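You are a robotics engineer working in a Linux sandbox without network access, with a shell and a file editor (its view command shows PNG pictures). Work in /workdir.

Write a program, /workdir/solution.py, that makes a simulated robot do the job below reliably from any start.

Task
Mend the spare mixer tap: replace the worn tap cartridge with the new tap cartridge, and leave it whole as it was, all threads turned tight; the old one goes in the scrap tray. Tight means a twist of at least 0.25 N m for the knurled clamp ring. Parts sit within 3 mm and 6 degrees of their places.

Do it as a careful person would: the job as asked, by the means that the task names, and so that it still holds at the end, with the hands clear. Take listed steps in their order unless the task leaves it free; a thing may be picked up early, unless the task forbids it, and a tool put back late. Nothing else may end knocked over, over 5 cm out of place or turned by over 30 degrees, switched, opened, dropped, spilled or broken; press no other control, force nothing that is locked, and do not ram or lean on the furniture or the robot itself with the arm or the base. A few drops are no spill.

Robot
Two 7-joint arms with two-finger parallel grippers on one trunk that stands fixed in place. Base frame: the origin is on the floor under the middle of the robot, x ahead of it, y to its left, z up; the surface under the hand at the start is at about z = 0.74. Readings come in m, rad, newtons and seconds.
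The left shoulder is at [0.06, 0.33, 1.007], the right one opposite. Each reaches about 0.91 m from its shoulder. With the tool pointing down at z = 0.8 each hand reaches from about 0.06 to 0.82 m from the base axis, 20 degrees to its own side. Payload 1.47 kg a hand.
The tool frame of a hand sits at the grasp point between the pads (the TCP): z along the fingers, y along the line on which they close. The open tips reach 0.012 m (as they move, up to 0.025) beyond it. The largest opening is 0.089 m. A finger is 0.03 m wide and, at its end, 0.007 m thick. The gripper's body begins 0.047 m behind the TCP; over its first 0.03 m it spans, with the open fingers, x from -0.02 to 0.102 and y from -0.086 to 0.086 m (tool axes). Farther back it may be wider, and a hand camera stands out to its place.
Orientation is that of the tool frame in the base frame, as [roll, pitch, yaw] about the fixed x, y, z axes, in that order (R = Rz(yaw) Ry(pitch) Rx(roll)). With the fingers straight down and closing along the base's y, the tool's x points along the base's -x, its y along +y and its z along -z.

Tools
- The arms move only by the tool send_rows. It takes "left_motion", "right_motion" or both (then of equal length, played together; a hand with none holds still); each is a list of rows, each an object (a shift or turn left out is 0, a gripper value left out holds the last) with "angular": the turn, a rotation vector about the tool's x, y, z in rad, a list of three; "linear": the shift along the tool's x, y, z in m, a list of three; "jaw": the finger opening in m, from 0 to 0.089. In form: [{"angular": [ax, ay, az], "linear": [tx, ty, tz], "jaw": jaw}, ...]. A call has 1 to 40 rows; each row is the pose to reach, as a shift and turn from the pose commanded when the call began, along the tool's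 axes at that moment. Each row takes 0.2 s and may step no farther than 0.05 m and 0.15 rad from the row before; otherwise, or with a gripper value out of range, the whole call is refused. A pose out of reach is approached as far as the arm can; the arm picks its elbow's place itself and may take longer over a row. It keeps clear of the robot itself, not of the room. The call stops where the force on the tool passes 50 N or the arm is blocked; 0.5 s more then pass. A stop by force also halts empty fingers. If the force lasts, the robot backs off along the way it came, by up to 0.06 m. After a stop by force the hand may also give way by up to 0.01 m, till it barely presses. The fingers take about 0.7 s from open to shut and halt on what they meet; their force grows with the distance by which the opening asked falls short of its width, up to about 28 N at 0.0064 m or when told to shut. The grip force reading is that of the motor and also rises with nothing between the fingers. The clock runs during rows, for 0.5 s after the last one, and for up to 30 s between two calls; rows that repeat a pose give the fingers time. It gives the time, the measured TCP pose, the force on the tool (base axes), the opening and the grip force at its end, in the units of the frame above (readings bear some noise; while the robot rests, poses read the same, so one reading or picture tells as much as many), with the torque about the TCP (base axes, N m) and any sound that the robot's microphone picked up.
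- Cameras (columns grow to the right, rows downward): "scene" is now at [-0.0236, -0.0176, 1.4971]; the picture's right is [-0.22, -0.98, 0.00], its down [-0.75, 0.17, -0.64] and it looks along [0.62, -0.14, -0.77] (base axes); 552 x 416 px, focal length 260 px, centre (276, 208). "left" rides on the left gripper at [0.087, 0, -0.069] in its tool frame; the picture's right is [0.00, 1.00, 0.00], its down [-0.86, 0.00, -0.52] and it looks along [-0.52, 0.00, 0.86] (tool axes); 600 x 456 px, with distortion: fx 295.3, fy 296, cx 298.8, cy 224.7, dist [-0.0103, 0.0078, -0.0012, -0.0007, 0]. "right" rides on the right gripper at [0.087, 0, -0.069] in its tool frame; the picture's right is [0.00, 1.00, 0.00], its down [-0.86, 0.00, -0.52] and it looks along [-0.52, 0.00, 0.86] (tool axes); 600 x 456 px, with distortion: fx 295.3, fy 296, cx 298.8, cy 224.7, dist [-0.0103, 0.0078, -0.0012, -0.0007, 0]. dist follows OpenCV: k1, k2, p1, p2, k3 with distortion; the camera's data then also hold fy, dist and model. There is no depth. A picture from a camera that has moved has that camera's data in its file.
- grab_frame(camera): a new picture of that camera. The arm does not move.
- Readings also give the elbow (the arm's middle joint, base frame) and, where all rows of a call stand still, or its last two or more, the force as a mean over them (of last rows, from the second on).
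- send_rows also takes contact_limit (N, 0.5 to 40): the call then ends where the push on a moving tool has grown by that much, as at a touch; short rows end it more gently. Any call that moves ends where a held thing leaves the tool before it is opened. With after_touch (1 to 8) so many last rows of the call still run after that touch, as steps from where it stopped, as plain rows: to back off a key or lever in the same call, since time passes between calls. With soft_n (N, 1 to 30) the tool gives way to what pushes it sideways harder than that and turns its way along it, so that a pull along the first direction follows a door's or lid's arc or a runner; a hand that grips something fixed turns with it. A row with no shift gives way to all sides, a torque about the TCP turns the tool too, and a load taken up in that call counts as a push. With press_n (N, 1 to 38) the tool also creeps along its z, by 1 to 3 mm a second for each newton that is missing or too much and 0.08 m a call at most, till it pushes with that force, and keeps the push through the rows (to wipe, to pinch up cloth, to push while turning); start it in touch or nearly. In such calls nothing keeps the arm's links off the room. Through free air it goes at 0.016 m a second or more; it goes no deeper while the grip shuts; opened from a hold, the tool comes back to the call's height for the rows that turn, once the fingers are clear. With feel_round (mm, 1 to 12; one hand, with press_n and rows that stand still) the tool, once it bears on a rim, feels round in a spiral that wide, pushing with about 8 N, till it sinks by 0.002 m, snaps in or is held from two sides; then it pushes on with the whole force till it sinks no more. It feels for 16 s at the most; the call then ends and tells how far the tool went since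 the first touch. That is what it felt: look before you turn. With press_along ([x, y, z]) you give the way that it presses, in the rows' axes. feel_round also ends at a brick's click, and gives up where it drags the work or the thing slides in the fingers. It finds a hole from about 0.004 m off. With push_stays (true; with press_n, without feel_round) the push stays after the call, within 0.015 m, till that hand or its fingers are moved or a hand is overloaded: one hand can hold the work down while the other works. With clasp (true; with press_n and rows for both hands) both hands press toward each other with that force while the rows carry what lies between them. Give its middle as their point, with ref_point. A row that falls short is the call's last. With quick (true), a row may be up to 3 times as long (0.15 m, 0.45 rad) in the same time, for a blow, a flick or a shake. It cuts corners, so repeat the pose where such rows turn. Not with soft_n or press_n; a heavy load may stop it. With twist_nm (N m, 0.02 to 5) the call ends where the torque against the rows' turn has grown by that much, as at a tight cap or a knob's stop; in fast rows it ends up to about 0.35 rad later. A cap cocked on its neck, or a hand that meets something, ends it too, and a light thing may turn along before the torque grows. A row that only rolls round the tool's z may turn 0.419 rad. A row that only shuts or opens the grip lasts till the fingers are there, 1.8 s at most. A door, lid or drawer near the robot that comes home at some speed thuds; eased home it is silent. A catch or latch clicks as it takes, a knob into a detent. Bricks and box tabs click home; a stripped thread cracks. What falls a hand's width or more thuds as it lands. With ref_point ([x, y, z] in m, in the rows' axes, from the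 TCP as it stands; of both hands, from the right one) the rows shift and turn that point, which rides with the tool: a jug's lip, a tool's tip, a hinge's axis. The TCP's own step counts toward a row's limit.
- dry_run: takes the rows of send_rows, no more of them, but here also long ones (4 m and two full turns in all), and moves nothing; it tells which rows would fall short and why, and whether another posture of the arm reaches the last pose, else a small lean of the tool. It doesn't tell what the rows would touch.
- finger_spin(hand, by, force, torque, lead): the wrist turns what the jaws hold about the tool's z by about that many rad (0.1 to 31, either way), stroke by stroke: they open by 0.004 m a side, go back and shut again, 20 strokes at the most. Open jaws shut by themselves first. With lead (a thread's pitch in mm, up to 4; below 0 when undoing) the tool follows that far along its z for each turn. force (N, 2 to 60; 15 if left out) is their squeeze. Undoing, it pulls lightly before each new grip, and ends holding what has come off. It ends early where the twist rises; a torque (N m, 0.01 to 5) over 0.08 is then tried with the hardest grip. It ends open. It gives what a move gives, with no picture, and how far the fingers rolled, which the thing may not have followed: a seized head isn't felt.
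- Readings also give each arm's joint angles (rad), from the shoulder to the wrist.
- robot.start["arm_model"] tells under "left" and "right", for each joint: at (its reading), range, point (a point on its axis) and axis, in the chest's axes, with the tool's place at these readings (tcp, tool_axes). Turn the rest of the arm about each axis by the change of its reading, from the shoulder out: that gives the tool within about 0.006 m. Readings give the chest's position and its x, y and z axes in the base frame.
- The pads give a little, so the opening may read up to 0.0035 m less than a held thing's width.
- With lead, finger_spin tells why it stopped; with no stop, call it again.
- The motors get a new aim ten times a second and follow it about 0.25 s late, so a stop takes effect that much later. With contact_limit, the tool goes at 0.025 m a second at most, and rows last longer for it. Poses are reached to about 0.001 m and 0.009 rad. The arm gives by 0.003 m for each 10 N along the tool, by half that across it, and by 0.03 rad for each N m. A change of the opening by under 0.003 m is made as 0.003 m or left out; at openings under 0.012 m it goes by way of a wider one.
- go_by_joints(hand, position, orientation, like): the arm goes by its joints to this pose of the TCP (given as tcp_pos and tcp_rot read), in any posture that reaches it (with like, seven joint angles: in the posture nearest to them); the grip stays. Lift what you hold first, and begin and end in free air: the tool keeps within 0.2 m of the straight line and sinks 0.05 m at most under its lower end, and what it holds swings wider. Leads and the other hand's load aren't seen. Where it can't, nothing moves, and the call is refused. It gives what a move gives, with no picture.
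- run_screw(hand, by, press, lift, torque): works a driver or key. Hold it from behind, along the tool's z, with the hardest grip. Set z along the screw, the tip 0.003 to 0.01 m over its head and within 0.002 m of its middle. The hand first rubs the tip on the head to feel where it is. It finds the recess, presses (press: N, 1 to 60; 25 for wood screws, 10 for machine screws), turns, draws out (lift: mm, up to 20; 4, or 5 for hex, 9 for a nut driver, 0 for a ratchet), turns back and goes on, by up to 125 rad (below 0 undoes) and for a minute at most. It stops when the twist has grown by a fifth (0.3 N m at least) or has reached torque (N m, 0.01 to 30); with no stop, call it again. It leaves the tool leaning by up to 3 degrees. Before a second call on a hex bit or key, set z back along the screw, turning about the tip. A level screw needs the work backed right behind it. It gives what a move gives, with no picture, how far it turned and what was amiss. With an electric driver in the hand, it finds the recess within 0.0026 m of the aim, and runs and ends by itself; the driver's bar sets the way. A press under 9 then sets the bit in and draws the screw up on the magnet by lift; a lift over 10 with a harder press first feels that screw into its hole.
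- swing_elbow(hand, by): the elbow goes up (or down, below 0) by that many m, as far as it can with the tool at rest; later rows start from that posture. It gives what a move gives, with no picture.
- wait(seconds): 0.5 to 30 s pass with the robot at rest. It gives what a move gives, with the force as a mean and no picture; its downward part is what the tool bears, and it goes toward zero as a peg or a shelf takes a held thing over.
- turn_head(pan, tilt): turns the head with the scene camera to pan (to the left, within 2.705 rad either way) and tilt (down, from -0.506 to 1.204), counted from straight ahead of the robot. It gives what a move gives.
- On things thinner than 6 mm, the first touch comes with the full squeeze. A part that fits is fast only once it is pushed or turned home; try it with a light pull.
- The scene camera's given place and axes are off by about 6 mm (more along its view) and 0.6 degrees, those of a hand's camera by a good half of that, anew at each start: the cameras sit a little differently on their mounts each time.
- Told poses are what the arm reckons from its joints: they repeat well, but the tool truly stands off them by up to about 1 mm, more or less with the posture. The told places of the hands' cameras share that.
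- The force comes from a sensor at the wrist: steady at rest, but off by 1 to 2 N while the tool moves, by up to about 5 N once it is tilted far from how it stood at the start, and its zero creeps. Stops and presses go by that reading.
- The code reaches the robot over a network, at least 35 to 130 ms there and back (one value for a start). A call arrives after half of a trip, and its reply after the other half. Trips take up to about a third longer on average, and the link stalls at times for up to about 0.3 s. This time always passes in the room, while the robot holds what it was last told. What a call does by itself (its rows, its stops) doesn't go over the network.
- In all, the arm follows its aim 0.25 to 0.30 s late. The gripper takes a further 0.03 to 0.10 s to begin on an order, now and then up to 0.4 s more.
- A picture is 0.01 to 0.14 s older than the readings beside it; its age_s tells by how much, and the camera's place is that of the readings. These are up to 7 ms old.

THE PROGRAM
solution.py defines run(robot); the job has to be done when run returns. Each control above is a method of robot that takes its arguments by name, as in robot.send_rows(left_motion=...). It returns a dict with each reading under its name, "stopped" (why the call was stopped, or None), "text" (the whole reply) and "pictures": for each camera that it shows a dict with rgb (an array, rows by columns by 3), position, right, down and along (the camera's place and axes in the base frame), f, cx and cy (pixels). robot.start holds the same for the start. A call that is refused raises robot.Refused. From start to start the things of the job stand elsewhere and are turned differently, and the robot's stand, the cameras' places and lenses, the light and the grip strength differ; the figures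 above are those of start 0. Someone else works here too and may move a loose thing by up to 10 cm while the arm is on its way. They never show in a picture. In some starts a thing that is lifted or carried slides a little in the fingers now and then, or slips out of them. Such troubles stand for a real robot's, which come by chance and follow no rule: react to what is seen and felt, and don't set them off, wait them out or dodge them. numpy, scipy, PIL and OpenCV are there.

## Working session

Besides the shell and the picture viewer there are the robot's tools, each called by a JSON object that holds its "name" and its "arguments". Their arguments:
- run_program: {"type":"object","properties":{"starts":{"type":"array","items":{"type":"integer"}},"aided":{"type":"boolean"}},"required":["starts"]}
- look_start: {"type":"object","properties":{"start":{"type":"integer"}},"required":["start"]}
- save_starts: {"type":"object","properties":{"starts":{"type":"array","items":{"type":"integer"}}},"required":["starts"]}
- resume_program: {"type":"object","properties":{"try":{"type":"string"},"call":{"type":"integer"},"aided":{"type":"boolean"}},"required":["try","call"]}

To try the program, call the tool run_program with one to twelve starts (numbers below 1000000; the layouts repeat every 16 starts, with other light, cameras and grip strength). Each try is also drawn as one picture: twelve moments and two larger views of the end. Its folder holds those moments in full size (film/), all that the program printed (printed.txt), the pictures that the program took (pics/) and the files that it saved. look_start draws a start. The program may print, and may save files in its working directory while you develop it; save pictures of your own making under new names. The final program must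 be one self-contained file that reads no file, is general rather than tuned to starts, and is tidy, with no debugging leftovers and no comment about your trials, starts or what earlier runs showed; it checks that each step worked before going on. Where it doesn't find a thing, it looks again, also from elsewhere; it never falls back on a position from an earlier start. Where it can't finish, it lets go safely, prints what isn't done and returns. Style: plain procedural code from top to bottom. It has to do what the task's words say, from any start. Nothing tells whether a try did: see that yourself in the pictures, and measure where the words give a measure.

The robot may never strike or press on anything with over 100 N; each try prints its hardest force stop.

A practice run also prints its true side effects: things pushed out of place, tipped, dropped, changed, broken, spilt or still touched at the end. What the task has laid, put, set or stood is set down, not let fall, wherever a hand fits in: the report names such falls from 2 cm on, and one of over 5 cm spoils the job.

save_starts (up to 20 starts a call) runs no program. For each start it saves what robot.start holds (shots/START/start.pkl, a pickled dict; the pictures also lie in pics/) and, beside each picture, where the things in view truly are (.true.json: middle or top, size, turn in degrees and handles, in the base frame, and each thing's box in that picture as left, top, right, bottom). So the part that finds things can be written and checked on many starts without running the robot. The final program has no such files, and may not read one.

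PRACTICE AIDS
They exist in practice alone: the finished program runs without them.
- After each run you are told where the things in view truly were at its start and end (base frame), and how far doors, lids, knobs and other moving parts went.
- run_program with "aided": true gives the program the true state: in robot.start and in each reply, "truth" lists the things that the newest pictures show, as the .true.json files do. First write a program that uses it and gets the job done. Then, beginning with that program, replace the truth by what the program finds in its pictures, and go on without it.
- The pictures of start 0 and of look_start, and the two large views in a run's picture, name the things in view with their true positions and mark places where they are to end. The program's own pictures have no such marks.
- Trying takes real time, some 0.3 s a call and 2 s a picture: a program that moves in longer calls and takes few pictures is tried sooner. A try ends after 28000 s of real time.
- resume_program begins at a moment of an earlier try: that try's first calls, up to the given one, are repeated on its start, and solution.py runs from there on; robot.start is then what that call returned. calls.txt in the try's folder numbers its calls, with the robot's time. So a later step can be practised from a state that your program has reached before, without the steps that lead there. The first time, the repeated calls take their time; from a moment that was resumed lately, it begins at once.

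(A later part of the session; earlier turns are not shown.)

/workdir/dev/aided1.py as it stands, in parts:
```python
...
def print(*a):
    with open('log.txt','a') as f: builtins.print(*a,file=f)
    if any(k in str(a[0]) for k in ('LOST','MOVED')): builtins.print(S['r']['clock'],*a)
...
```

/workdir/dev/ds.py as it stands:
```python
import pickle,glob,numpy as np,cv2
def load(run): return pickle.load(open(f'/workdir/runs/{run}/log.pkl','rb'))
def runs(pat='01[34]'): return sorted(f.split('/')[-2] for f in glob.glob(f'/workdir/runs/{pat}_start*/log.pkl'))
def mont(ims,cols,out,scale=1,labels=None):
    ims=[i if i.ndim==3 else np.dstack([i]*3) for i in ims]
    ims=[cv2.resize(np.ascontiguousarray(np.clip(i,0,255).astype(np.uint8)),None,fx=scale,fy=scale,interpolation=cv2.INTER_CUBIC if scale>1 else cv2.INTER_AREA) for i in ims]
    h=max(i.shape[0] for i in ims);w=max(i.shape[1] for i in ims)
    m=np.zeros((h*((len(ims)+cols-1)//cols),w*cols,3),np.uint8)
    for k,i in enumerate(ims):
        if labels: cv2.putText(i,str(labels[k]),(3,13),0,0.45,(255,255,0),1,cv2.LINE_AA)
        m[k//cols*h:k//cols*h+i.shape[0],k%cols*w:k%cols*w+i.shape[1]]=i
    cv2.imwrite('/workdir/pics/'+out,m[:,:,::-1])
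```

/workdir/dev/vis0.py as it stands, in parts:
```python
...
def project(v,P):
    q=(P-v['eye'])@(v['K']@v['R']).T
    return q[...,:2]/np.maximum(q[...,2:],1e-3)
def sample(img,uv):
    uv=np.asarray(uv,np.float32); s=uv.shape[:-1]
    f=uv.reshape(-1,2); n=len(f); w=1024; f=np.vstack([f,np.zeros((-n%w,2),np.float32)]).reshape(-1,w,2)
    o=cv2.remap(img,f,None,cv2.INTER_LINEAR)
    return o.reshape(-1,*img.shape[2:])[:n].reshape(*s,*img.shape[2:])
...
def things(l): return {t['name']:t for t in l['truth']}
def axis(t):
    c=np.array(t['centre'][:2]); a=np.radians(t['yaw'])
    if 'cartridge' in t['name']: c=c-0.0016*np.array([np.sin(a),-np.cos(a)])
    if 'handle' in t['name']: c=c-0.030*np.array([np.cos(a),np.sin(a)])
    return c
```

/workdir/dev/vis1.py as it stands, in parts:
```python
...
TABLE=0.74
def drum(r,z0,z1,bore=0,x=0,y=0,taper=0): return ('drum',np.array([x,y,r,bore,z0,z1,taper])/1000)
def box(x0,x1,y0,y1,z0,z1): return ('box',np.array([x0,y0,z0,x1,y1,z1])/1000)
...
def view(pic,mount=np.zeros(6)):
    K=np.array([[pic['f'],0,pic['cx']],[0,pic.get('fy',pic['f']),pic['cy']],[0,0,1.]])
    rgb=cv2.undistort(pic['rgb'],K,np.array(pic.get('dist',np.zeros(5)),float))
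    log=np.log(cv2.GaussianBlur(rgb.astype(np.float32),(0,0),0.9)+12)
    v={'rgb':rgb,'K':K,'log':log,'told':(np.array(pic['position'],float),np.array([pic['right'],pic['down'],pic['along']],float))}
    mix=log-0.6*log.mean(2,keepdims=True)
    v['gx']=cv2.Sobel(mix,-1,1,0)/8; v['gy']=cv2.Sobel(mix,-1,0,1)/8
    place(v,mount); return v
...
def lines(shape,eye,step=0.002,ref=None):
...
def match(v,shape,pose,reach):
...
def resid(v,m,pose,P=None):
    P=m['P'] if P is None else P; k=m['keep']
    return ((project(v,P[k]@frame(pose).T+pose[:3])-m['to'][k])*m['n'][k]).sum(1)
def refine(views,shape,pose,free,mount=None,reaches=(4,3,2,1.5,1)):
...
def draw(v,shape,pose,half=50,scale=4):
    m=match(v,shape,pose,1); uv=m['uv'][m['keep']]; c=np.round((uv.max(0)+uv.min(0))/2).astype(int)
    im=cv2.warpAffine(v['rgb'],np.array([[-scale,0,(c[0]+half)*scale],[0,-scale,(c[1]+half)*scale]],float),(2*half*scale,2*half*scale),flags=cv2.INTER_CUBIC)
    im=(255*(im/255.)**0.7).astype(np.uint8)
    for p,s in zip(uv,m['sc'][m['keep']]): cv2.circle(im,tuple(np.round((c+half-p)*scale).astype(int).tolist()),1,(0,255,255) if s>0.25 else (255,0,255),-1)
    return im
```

View /workdir/pics/a.png

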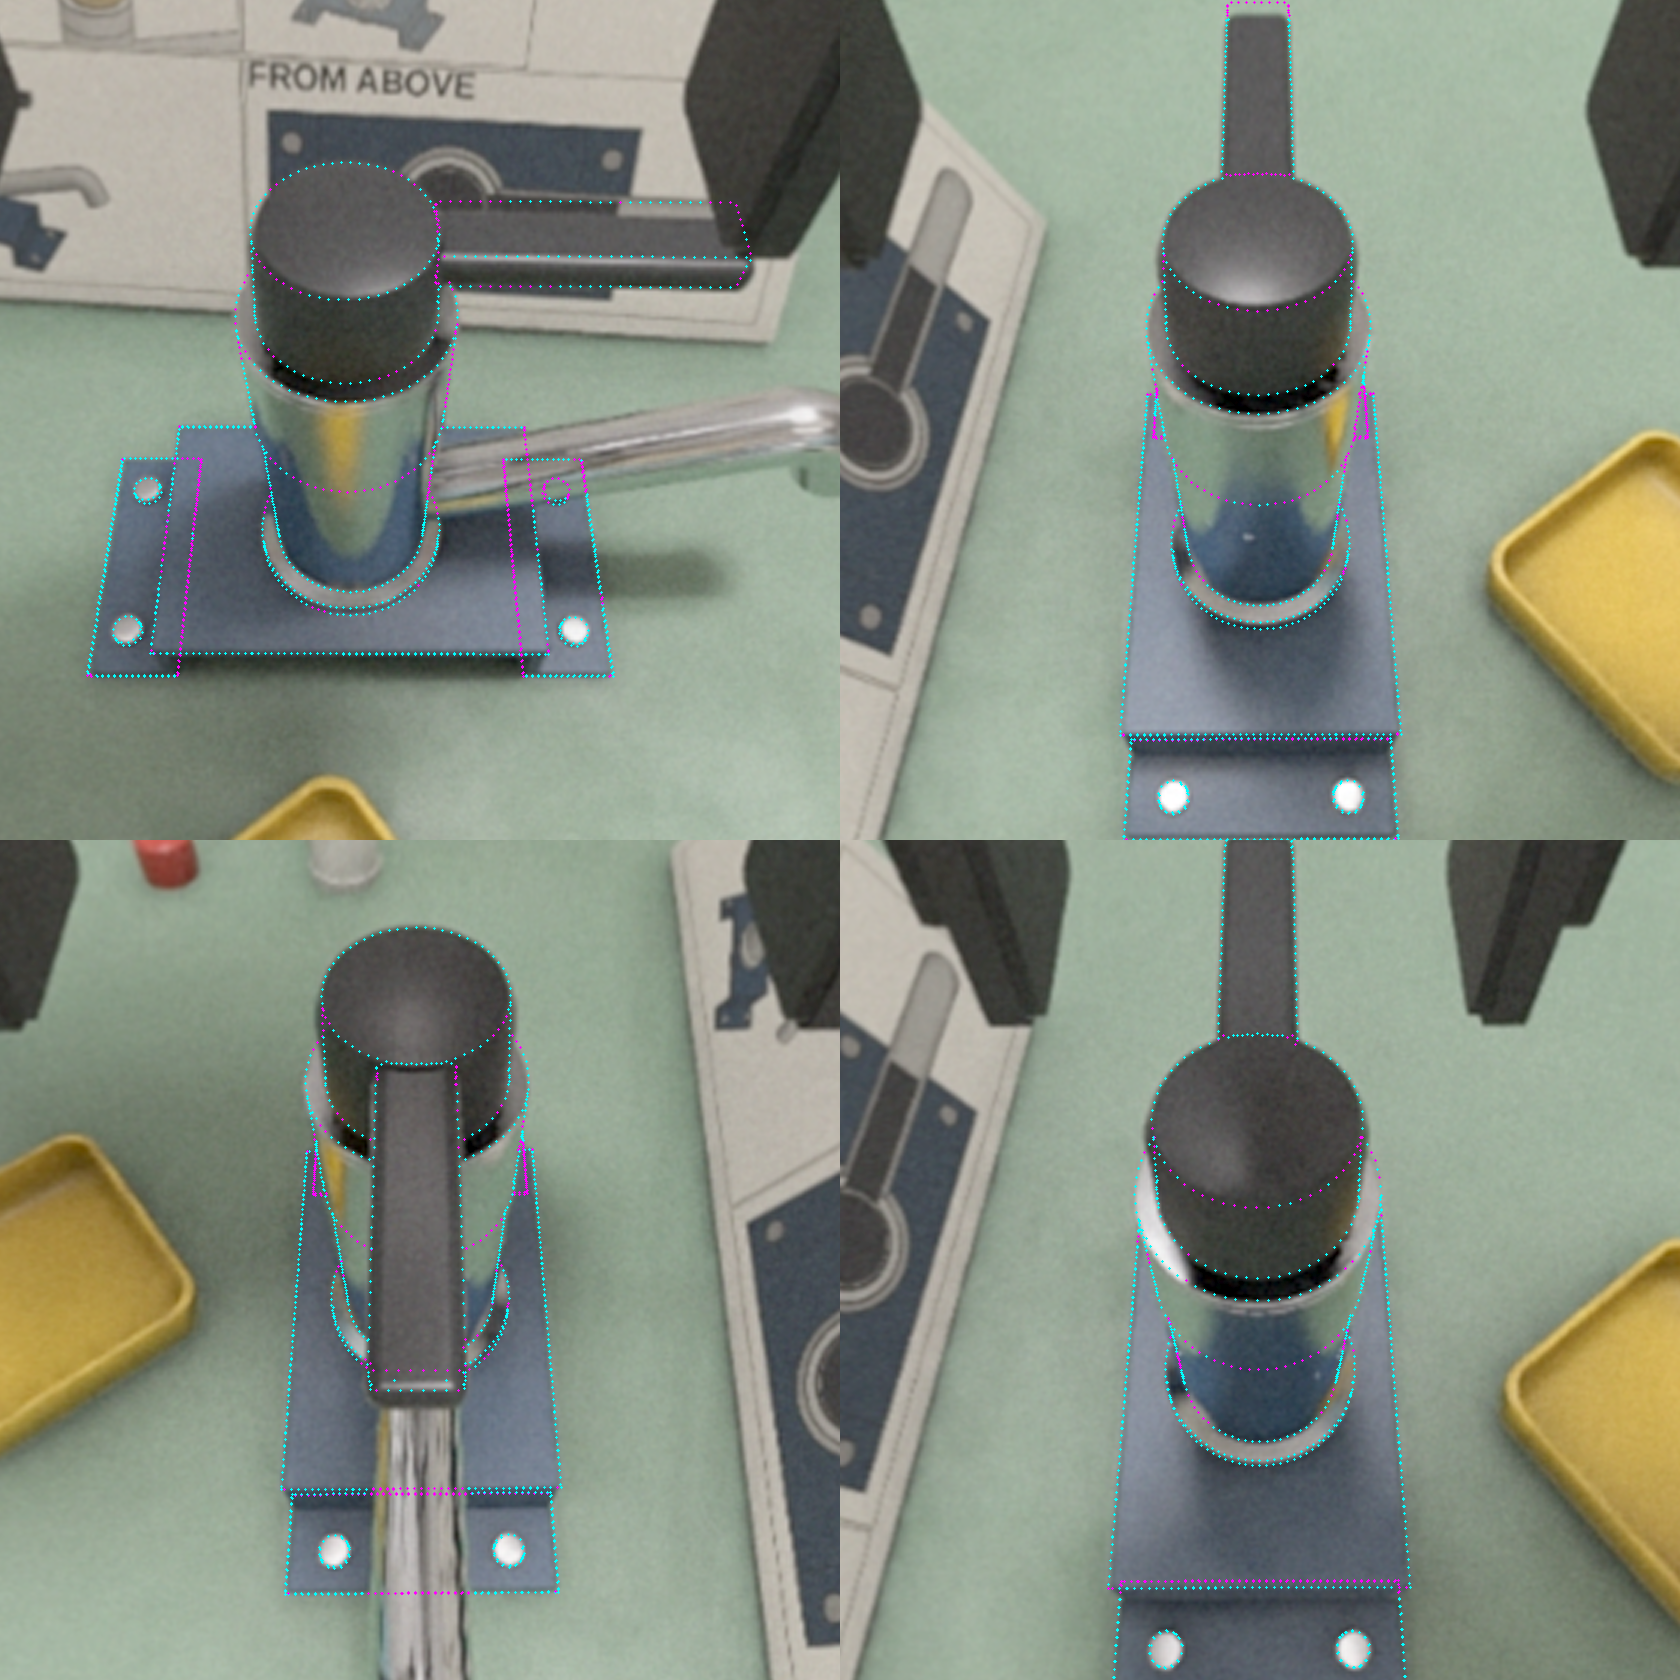

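```bash
cd /workdir/dev; cat > t3.py <<'E'
from ds import *
from vis1 import *
M=pickle.load(open('mounts.pkl','rb'))
MOD={
 'slip washer':(dict(r=14.25,b=9.5,h=5,t=0.01),lambda d:[drum(d['r'],0,d['h'],d['b'],taper=d['t'])]),
 'heat stop ring':(dict(r=13.5,b=9.5,h=6,t=0.01),lambda d:[drum(d['r'],0,d['h'],d['b'],taper=d['t'])]),
 'knurled clamp ring':(dict(r=20.5,r2=20.3,b=9.5,h=24,s=21),lambda d:[drum(d['r'],0,d['s'],17),drum(d['r2'],d['s'],d['h'],d['b'])]),
 'tap cover':(dict(r=24,r2=24,b=10.5,h=38.5,s=35),lambda d:[drum(d['r'],0,d['s'],21.5),drum(d['r2'],d['s'],d['h'],d['b'])]),
 'tap handle':(dict(r=20,h=24,t=1.5,lx=78,ly=7,z0=16,z1=24),lambda d:[drum(d['r'],0,d['h'],taper=d['t']),box(18,d['lx'],-d['ly'],d['ly'],d['z0'],d['z1'])]),
 'new tap cartridge':(dict(r=12.5,h=36,n=8.5,nh=58,s=4.7,top=74,kx=16,ky=2,k0=14,k1=26),lambda d:[drum(d['r'],0,d['h']),drum(d['n'],d['h'],d['nh']),box(-d['s'],d['s'],-d['s'],d['s'],d['nh'],d['top']),box(12,d['kx'],-d['ky'],d['ky'],d['k0'],d['k1'])]),
}
data={n:[] for n in MOD}
for run in runs():
    if '17' in run: continue
    for l in load(run):
        k,_,n=l['tag'].partition(' ')
        if n in MOD and k in('near','far','parked','gripped') and n in things(l):
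            t=things(l)[n]
            if t['foot_top_z'][0]>0.742 or t['tilt']>1: continue
            data[n].append((run,k,l['pic'],np.array([*axis(t),TABLE,np.radians(t['yaw']-(90 if 'cart' in n else 0)),0]),l))
ims=[]
for n,(D,f) in MOD.items():
    S=[(view(p,M[run]),q.copy(),run,k,q,l) for run,k,p,q,l in data[n]]; K=list(D); nd=len(K); free=[0,1,3] if n in('tap handle','new tap cartridge') else [0,1]
    for reach in (4,3,2,1.5,1.5,1,1):
        sh0=f(D); d=np.array([D[k] for k in K],float); H=np.eye(nd)*5; g=np.zeros(nd)
        for v,q,*_ in S:
            q[:]=refine([v],sh0,q,free,reaches=(reach,))[0]
            if reach>2: continue
            m=match(v,sh0,q,reach); w=m['w'][m['keep']]
            def F(z):
                p=q.copy(); p[free]=z[nd:]; return resid(v,m,p,lines(f(dict(zip(K,z[:nd]))),m['eye'],ref=sh0)[0])*w
            z=np.r_[d,q[free]]; r=F(z); J=np.array([(F(z+e*np.eye(len(z))[j])-r)/e for j,e in enumerate([1e-2]*nd+[1e-5]*len(free))]).T
            W=1/(1+(r/(0.4*reach))**2); A=J.T@(J*W[:,None]); b=J.T@(r*W); Ai=np.linalg.inv(A[nd:,nd:])
            H+=A[:nd,:nd]-A[:nd,nd:]@Ai@A[nd:,:nd]; g+=b[:nd]-A[:nd,nd:]@Ai@b[nd:]
        D=dict(zip(K,d-np.linalg.solve(H,g)))
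    print(n,{k:round(float(v),1) for k,v in D.items()})
    for kk in('far','near','parked','gripped'):
        E=[];sc=[]
        for v,q,run,k,q0,l in S:
            if k!=kk: continue
            h=l['hand']; R=Rotation.from_euler('xyz',l['r'][h+'_tcp_rot']).as_matrix()
            E.append(np.r_[(R.T@(q[:3]-q0[:3]))[:2]*1000,(R.T@(q[:3]-l['r'][h+'_tcp_pos']))[1]*1000,np.degrees(q[3]-q0[3])]); m=match(v,f(D),q,1); sc.append(m['sc'][m['keep']].mean())
        if E: print('   ',kk,len(E),'mean',np.round(np.mean(E,0),2),'sd',np.round(np.std(E,0),2),'score',np.round([min(sc),np.mean(sc)],2))
    for kk in('far','near','gripped'):
        v,q=[s for s in S if s[3]==kk][-1][:2]; ims.append(draw(v,f(D),q,75 if kk=='gripped' else 50,2 if kk=='gripped' else 3))
mont(ims,6,'a.png')
E
time python3 t3.py
```

```text
slip washer {'r': 14.6, 'b': 8.9, 'h': 4.0, 't': -0.3}
    far 13 mean [0.76 0.17 0.67 0.  ] sd [0.75 0.69 1.76 0.  ] score [0.67 0.76]
    near 13 mean [0.71 0.39 5.79 0.  ] sd [ 0.73  0.83 16.72  0.  ] score [0.11 0.61]
    parked 12 mean [ 0.79  0.29 -1.01  0.  ] sd [0.7  0.89 3.26 0.  ] score [0.62 0.65]
    gripped 12 mean [0.6 0.5 0.2 0. ] sd [0.67 0.78 0.51 0.  ] score [0.5  0.52]
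heat stop ring {'r': 14.2, 'b': 9.0, 'h': 3.9, 't': -0.0}
    far 16 mean [ 0.59  0.26 -0.01  0.  ] sd [0.69 0.76 1.02 0.  ] score [0.71 0.77]
    near 16 mean [-0.26  0.26  0.1   0.  ] sd [0.82 0.83 1.11 0.  ] score [0.32 0.7 ]
    parked 16 mean [0.09 0.34 0.5  0.  ] sd [0.81 0.86 0.85 0.  ] score [0.68 0.75]
    gripped 16 mean [-0.2   0.28  0.33  0.  ] sd [0.78 0.84 0.47 0.  ] score [0.58 0.64]
knurled clamp ring {'r': 20.8, 'r2': 20.8, 'b': 9.0, 'h': 23.2, 's': 21.3}
    far 16 mean [0.51 0.32 0.11 0.  ] sd [0.8  0.69 1.08 0.  ] score [0.7  0.77]
    near 16 mean [0.36 0.37 0.45 0.  ] sd [0.78 0.75 1.05 0.  ] score [0.57 0.63]
    parked 12 mean [0.24 0.28 0.39 0.  ] sd [0.71 0.75 0.48 0.  ] score [0.57 0.63]
    gripped 16 mean [0.24 0.3  1.14 0.  ] sd [0.79 0.76 3.49 0.  ] score [0.49 0.6 ]
tap cover {'r': 24.3, 'r2': 24.3, 'b': 9.8, 'h': 38.2, 's': 36.4}
    far 16 mean [ 0.98  0.45 -0.02  0.  ] sd [0.94 0.53 1.02 0.  ] score [0.46 0.61]
    near 16 mean [0.93 0.58 0.22 0.  ] sd [0.89 0.71 1.17 0.  ] score [0.45 0.52]
    parked 16 mean [0.81 0.65 0.43 0.  ] sd [0.86 0.69 0.91 0.  ] score [0.46 0.53]
    gripped 16 mean [1.19 0.4  0.3  0.  ] sd [0.76 0.73 0.5  0.  ] score [0.44 0.52]
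tap handle {'r': 19.6, 'h': 24.6, 't': 1.7, 'lx': 77.6, 'ly': 7.3, 'z0': 22.1, 'z1': 24.2}
    far 15 mean [ 1.2   0.37 -0.05 -0.36] sd [0.85 0.59 1.02 0.88] score [0.57 0.6 ]
    near 15 mean [ 1.18  0.31  0.14 -0.13] sd [0.9  0.73 1.03 0.26] score [0.55 0.61]
    parked 16 mean [ 1.19  0.44  0.34 -0.11] sd [0.89 0.68 0.92 0.5 ] score [0.44 0.61]
    gripped 15 mean [ 0.87  0.47  0.33 -0.2 ] sd [0.96 0.78 0.47 0.39] score [0.35 0.54]
new tap cartridge {'r': 12.6, 'h': 35.9, 'n': 8.0, 'nh': 56.3, 's': 4.7, 'top': 73.1, 'kx': 16.3, 'ky': 2.6, 'k0': 13.8, 'k1': 24.7}
    far 16 mean [ 1.07  0.18  0.56 -0.73] sd [0.91 0.69 0.84 1.28] score [0.51 0.62]
    near 16 mean [ 0.95  0.21  0.46 -0.12] sd [0.8  0.69 0.96 0.88] score [0.53 0.61]
    gripped 16 mean [ 0.6   0.02 -0.   -1.63] sd [0.7  0.56 0.8  3.36] score [0.23 0.49]
real	0m30.129s
user	0m29.041s
sys	0m1.878s
```

View /workdir/pics/a.png

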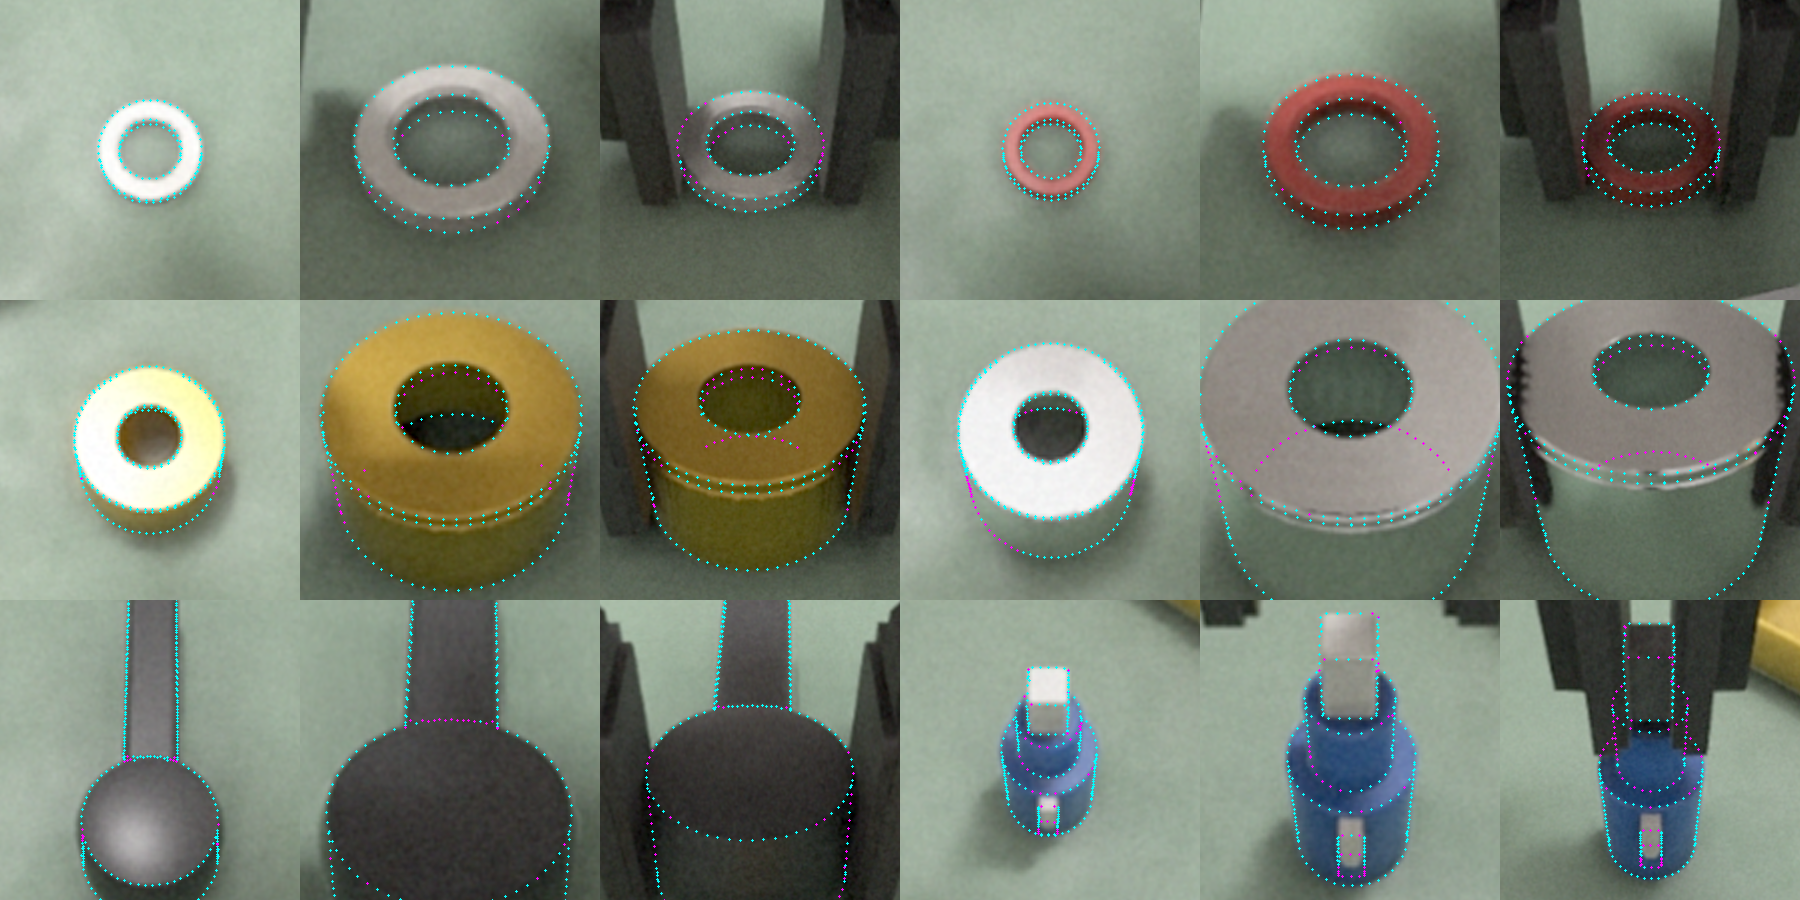

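```bash
cd /workdir/dev; cat > t4.py <<'E'
from ds import *
from vis1 import *
M=pickle.load(open('mounts.pkl','rb'))
PT={'slip washer':lambda t:[(12*np.cos(a),12*np.sin(a),4) for a in t],'heat stop ring':lambda t:[(11.5*np.cos(a),11.5*np.sin(a),4) for a in t],
'knurled clamp ring':lambda t:[(15*np.cos(a),15*np.sin(a),z) for a in t for z in (23,8)],'tap cover':lambda t:[(17*np.cos(a),17*np.sin(a),38) for a in t],
'tap handle':lambda t:[(12*np.cos(a),12*np.sin(a),z) for a in t for z in (24,10)],'new tap cartridge':lambda t:[(8*np.cos(a),8*np.sin(a),z) for a in t for z in (10,30)],
'worn tap cartridge':lambda t:[(8*np.cos(a),8*np.sin(a),z) for a in t for z in (10,30)],'scrap tray':lambda t:[(38*np.cos(a),38*np.sin(a),15) for a in t],
'valve knob':lambda t:[(6*np.cos(a),6*np.sin(a),15) for a in t]}
S={n:[] for n in list(PT)+['table','plate']}; tabs=[]
t=np.linspace(0,6.28,10,endpoint=False)
for run in runs():
    if '17' in run: continue
    tb=[]
    for l in load(run):
        k,_,n=l['tag'].partition(' ')
        if k not in('near','far','parked','survey','tap') or l['hand']=='scene': continue
        v=view(l['pic'],M[run]); L=v['log']; C=np.dstack([L[...,0]-L[...,1],L[...,2]-L[...,1],L.mean(2)])
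        g=(C[...,0]<-0.08)&(C[...,1]<-0.03)&(C[...,2]>4); tab=np.median(C[g],0); tb.append(tab); C=C-tab
        th=things(l)
        for n,f in PT.items():
            if n in th and th[n]['foot_top_z'][0]<0.746:
                uv=project(v,np.array(f(t))/1000+[*axis(th[n]),th[n]['foot_top_z'][0]])
                if (uv>5).all() and (uv[:,0]<595).all() and (uv[:,1]<(255 if n not in l['tag'] else 450)).all(): S[n].append(sample(C,uv))
        if k=='survey' and 'tap cover' in th:
            c=axis(th['tap cover']); uv=project(v,np.array([[c[0]-0.033,c[1]+y,0.763] for y in np.linspace(-0.05,0.05,9)]))
            if (uv>5).all() and (uv[:,0]<595).all():S['plate'].append(sample(C,uv))
        S['table'].append(C[:200:25,150:450:30].reshape(-1,3))
    print(run,np.round(np.mean(tb,0),2),np.round(np.std(tb,0),3))
im=np.full((900,1800,3),255,np.uint8)
col={'slip washer':(150,150,150),'heat stop ring':(255,0,0),'knurled clamp ring':(200,150,0),'tap cover':(0,200,255),'tap handle':(0,0,0),'new tap cartridge':(0,0,255),'worn tap cartridge':(120,60,20),'scrap tray':(255,230,0),'valve knob':(255,0,255),'table':(0,200,0),'plate':(80,80,160)}
for n in ['table']+[n for n in S if n!='table']:
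    A=np.vstack(S[n]); print(n,len(A),np.round(np.percentile(A,[5,25,50,75,95],axis=0).T,2).tolist())
    for p in A[np.random.permutation(len(A))[:2500]]:
        cv2.circle(im,(int(400+p[0]*300),int(400-p[1]*300)),1,col[n],-1); cv2.circle(im,(int(1300+p[0]*300),int(400-p[2]*300)),1,col[n],-1)
for k in np.arange(-1.5,1.6,0.5):
    im[int(400+k*300)%900,::3]=0; im[::3,int(400+k*300)%900]=0; im[::3,int(1300+k*300)]=0
mont([im],1,'a.png')
E
time python3 t4.py
```

```text
013_start0 [-0.17 -0.14  4.97] [0.004 0.005 0.099]
013_start1 [-0.17 -0.15  5.07] [0.003 0.002 0.034]
013_start2 [-0.17 -0.09  5.08] [0.016 0.01  0.051]
013_start3 [-0.18 -0.13  4.95] [0.01  0.002 0.047]
013_start4 [-0.11 -0.21  4.81] [0.005 0.012 0.102]
013_start6 [-0.11 -0.16  5.07] [0.02  0.007 0.059]
014_start10 [-0.12 -0.18  4.95] [0.005 0.009 0.108]
014_start12 [-0.2  -0.11  4.98] [0.005 0.006 0.108]
014_start14 [-0.12 -0.21  4.89] [0.003 0.008 0.105]
014_start15 [-0.22 -0.15  4.82] [0.01  0.006 0.112]
014_start16 [-0.14 -0.14  4.96] [0.005 0.008 0.108]
014_start18 [-0.14 -0.12  5.03] [0.009 0.006 0.054]
014_start19 [-0.13 -0.15  5.07] [0.003 0.002 0.051]
014_start20 [-0.11 -0.21  4.89] [0.011 0.016 0.116]
014_start22 [-0.2  -0.12  5.02] [0.007 0.003 0.061]
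014_start24 [-0.13 -0.2   4.98] [0.005 0.006 0.085]
014_start8 [-0.13 -0.16  4.92] [0.007 0.005 0.086]
table 29840 [[-0.01, 0.0, 0.01, 0.03, 0.23], [-0.05, -0.02, 0.01, 0.02, 0.14], [-0.57, -0.24, -0.04, 0.07, 0.21]]
slip washer 650 [[0.12, 0.15, 0.17, 0.18, 0.2], [0.07, 0.1, 0.12, 0.13, 0.15], [-0.2, 0.28, 0.44, 0.51, 0.65]]
heat stop ring 830 [[0.56, 0.75, 0.86, 0.95, 1.03], [0.03, 0.06, 0.07, 0.1, 0.12], [-0.81, -0.5, -0.27, -0.1, 0.12]]
knurled clamp ring 1260 [[0.13, 0.21, 0.36, 0.41, 0.43], [-0.89, -0.83, -0.8, -0.58, 0.12], [-1.3, -0.54, -0.21, 0.18, 0.55]]
tap cover 930 [[0.13, 0.16, 0.17, 0.18, 0.19], [0.1, 0.12, 0.13, 0.14, 0.17], [-0.12, 0.08, 0.22, 0.47, 0.59]]
tap handle 2340 [[0.09, 0.15, 0.16, 0.16, 0.18], [0.09, 0.14, 0.15, 0.16, 0.17], [-1.18, -0.81, -0.57, -0.34, 0.1]]
new tap cartridge 1900 [[-0.42, -0.34, -0.28, -0.19, 0.04], [0.21, 0.52, 0.6, 0.66, 0.71], [-0.93, -0.77, -0.64, -0.44, -0.05]]
worn tap cartridge 820 [[0.18, 0.3, 0.35, 0.39, 0.44], [-0.33, -0.2, -0.15, -0.1, 0.09], [-1.08, -0.86, -0.64, -0.29, 0.11]]
scrap tray 830 [[0.3, 0.33, 0.35, 0.39, 0.45], [-1.1, -0.84, -0.68, -0.51, -0.31], [-0.84, -0.52, -0.15, 0.02, 0.14]]
valve knob 520 [[0.76, 0.89, 0.99, 1.05, 1.14], [0.02, 0.04, 0.06, 0.09, 0.12], [-0.47, -0.37, -0.29, -0.09, 0.09]]
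plate 306 [[-0.04, -0.02, -0.0, 0.01, 0.03], [0.28, 0.3, 0.31, 0.32, 0.33], [-0.61, -0.46, -0.41, -0.37, -0.27]]
real	0m9.328s
user	0m8.994s
sys	0m1.094s
```

View /workdir/pics/a.png

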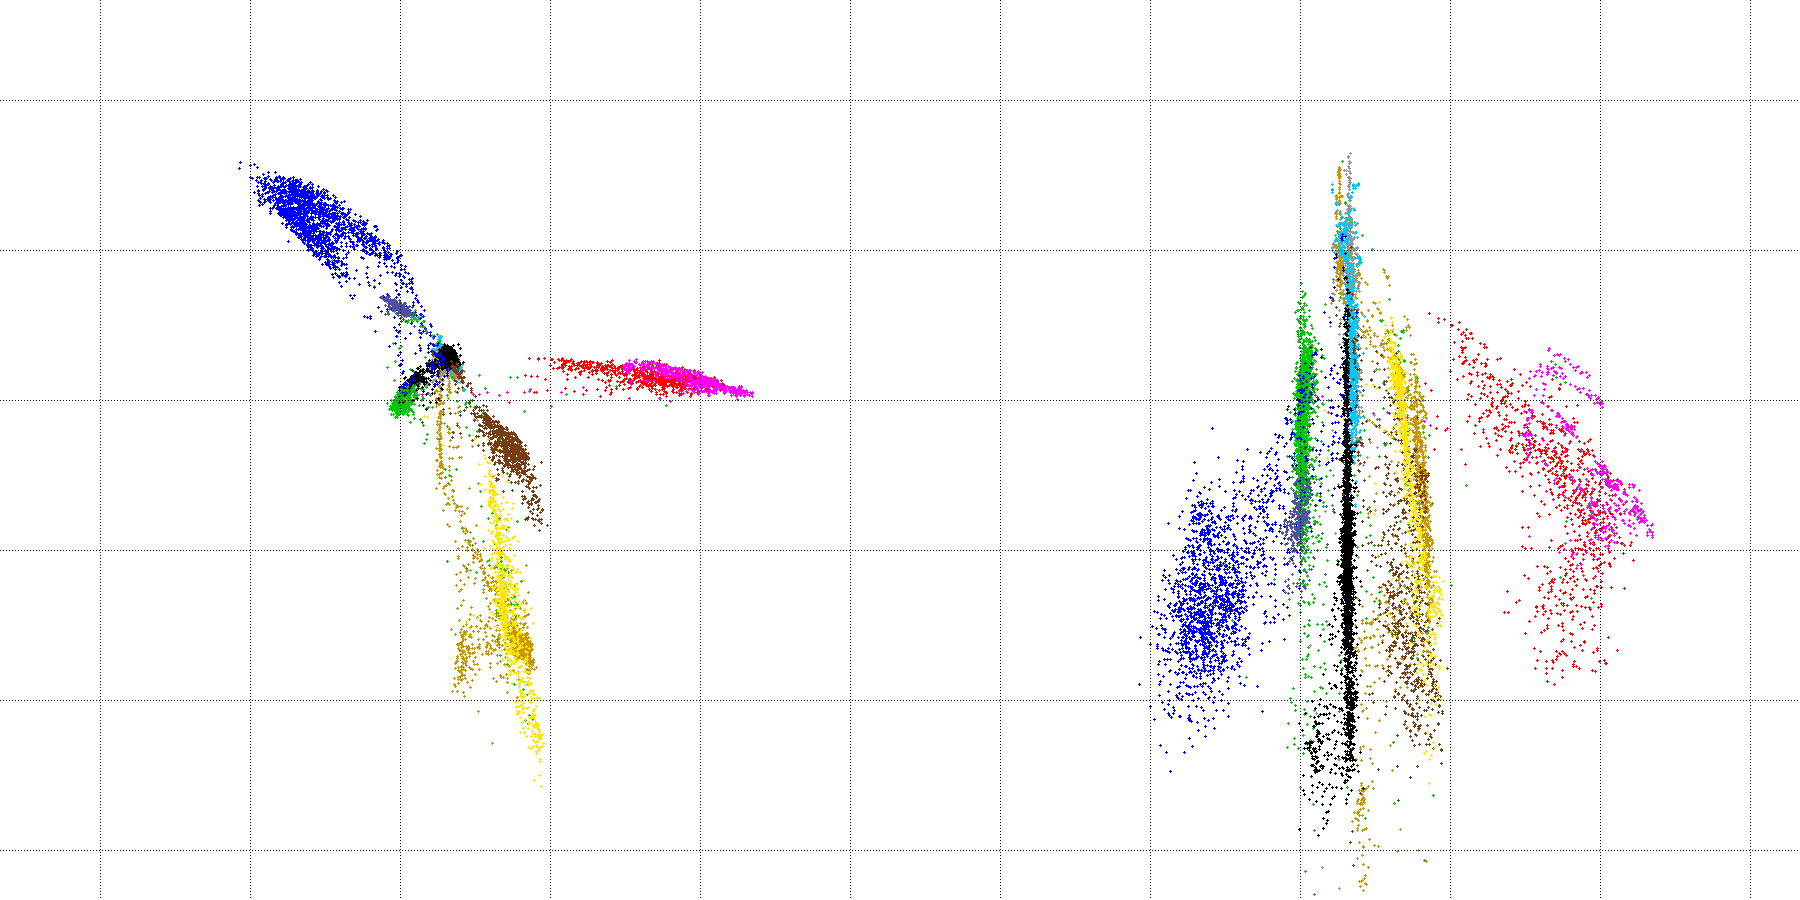

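```bash
cd /workdir/dev; cat > t5.py <<'E'
from ds import *
from vis1 import *
M=pickle.load(open('mounts.pkl','rb'))
run='014_start15'; L=load(run); ims=[]
for tag in ('tap','far tap cover','far new tap cartridge'):
    l=[l for l in L if l['tag']==tag][-1]; v=view(l['pic'],M[run]); h=l['hand']; r=l['r']; w=r[h+'_gripper_width']
    R=Rotation.from_euler('xyz',r[h+'_tcp_rot']).as_matrix(); p=np.array(r[h+'_tcp_pos'])
    for x in (0.010,):
        Z,Y=np.meshgrid(np.arange(-0.07,0.04,0.0002),np.arange(-0.02,0.1,0.0002),indexing='ij')
        o=sample(v['rgb'],project(v,np.dstack([0*Y+x,Y,Z])@R.T+p)); o=(255*(o/255.)**0.45).astype(np.uint8)
        o[::50,::4]=255;o[::4,::50]=255; o[350,::2]=(255,0,0); o[::2,100]=(255,0,0); ims.append(o); print(w)
mont(ims,3,'a.png')
E
python3 t5.py
```

```text
0.0888
0.0624
0.0239
```

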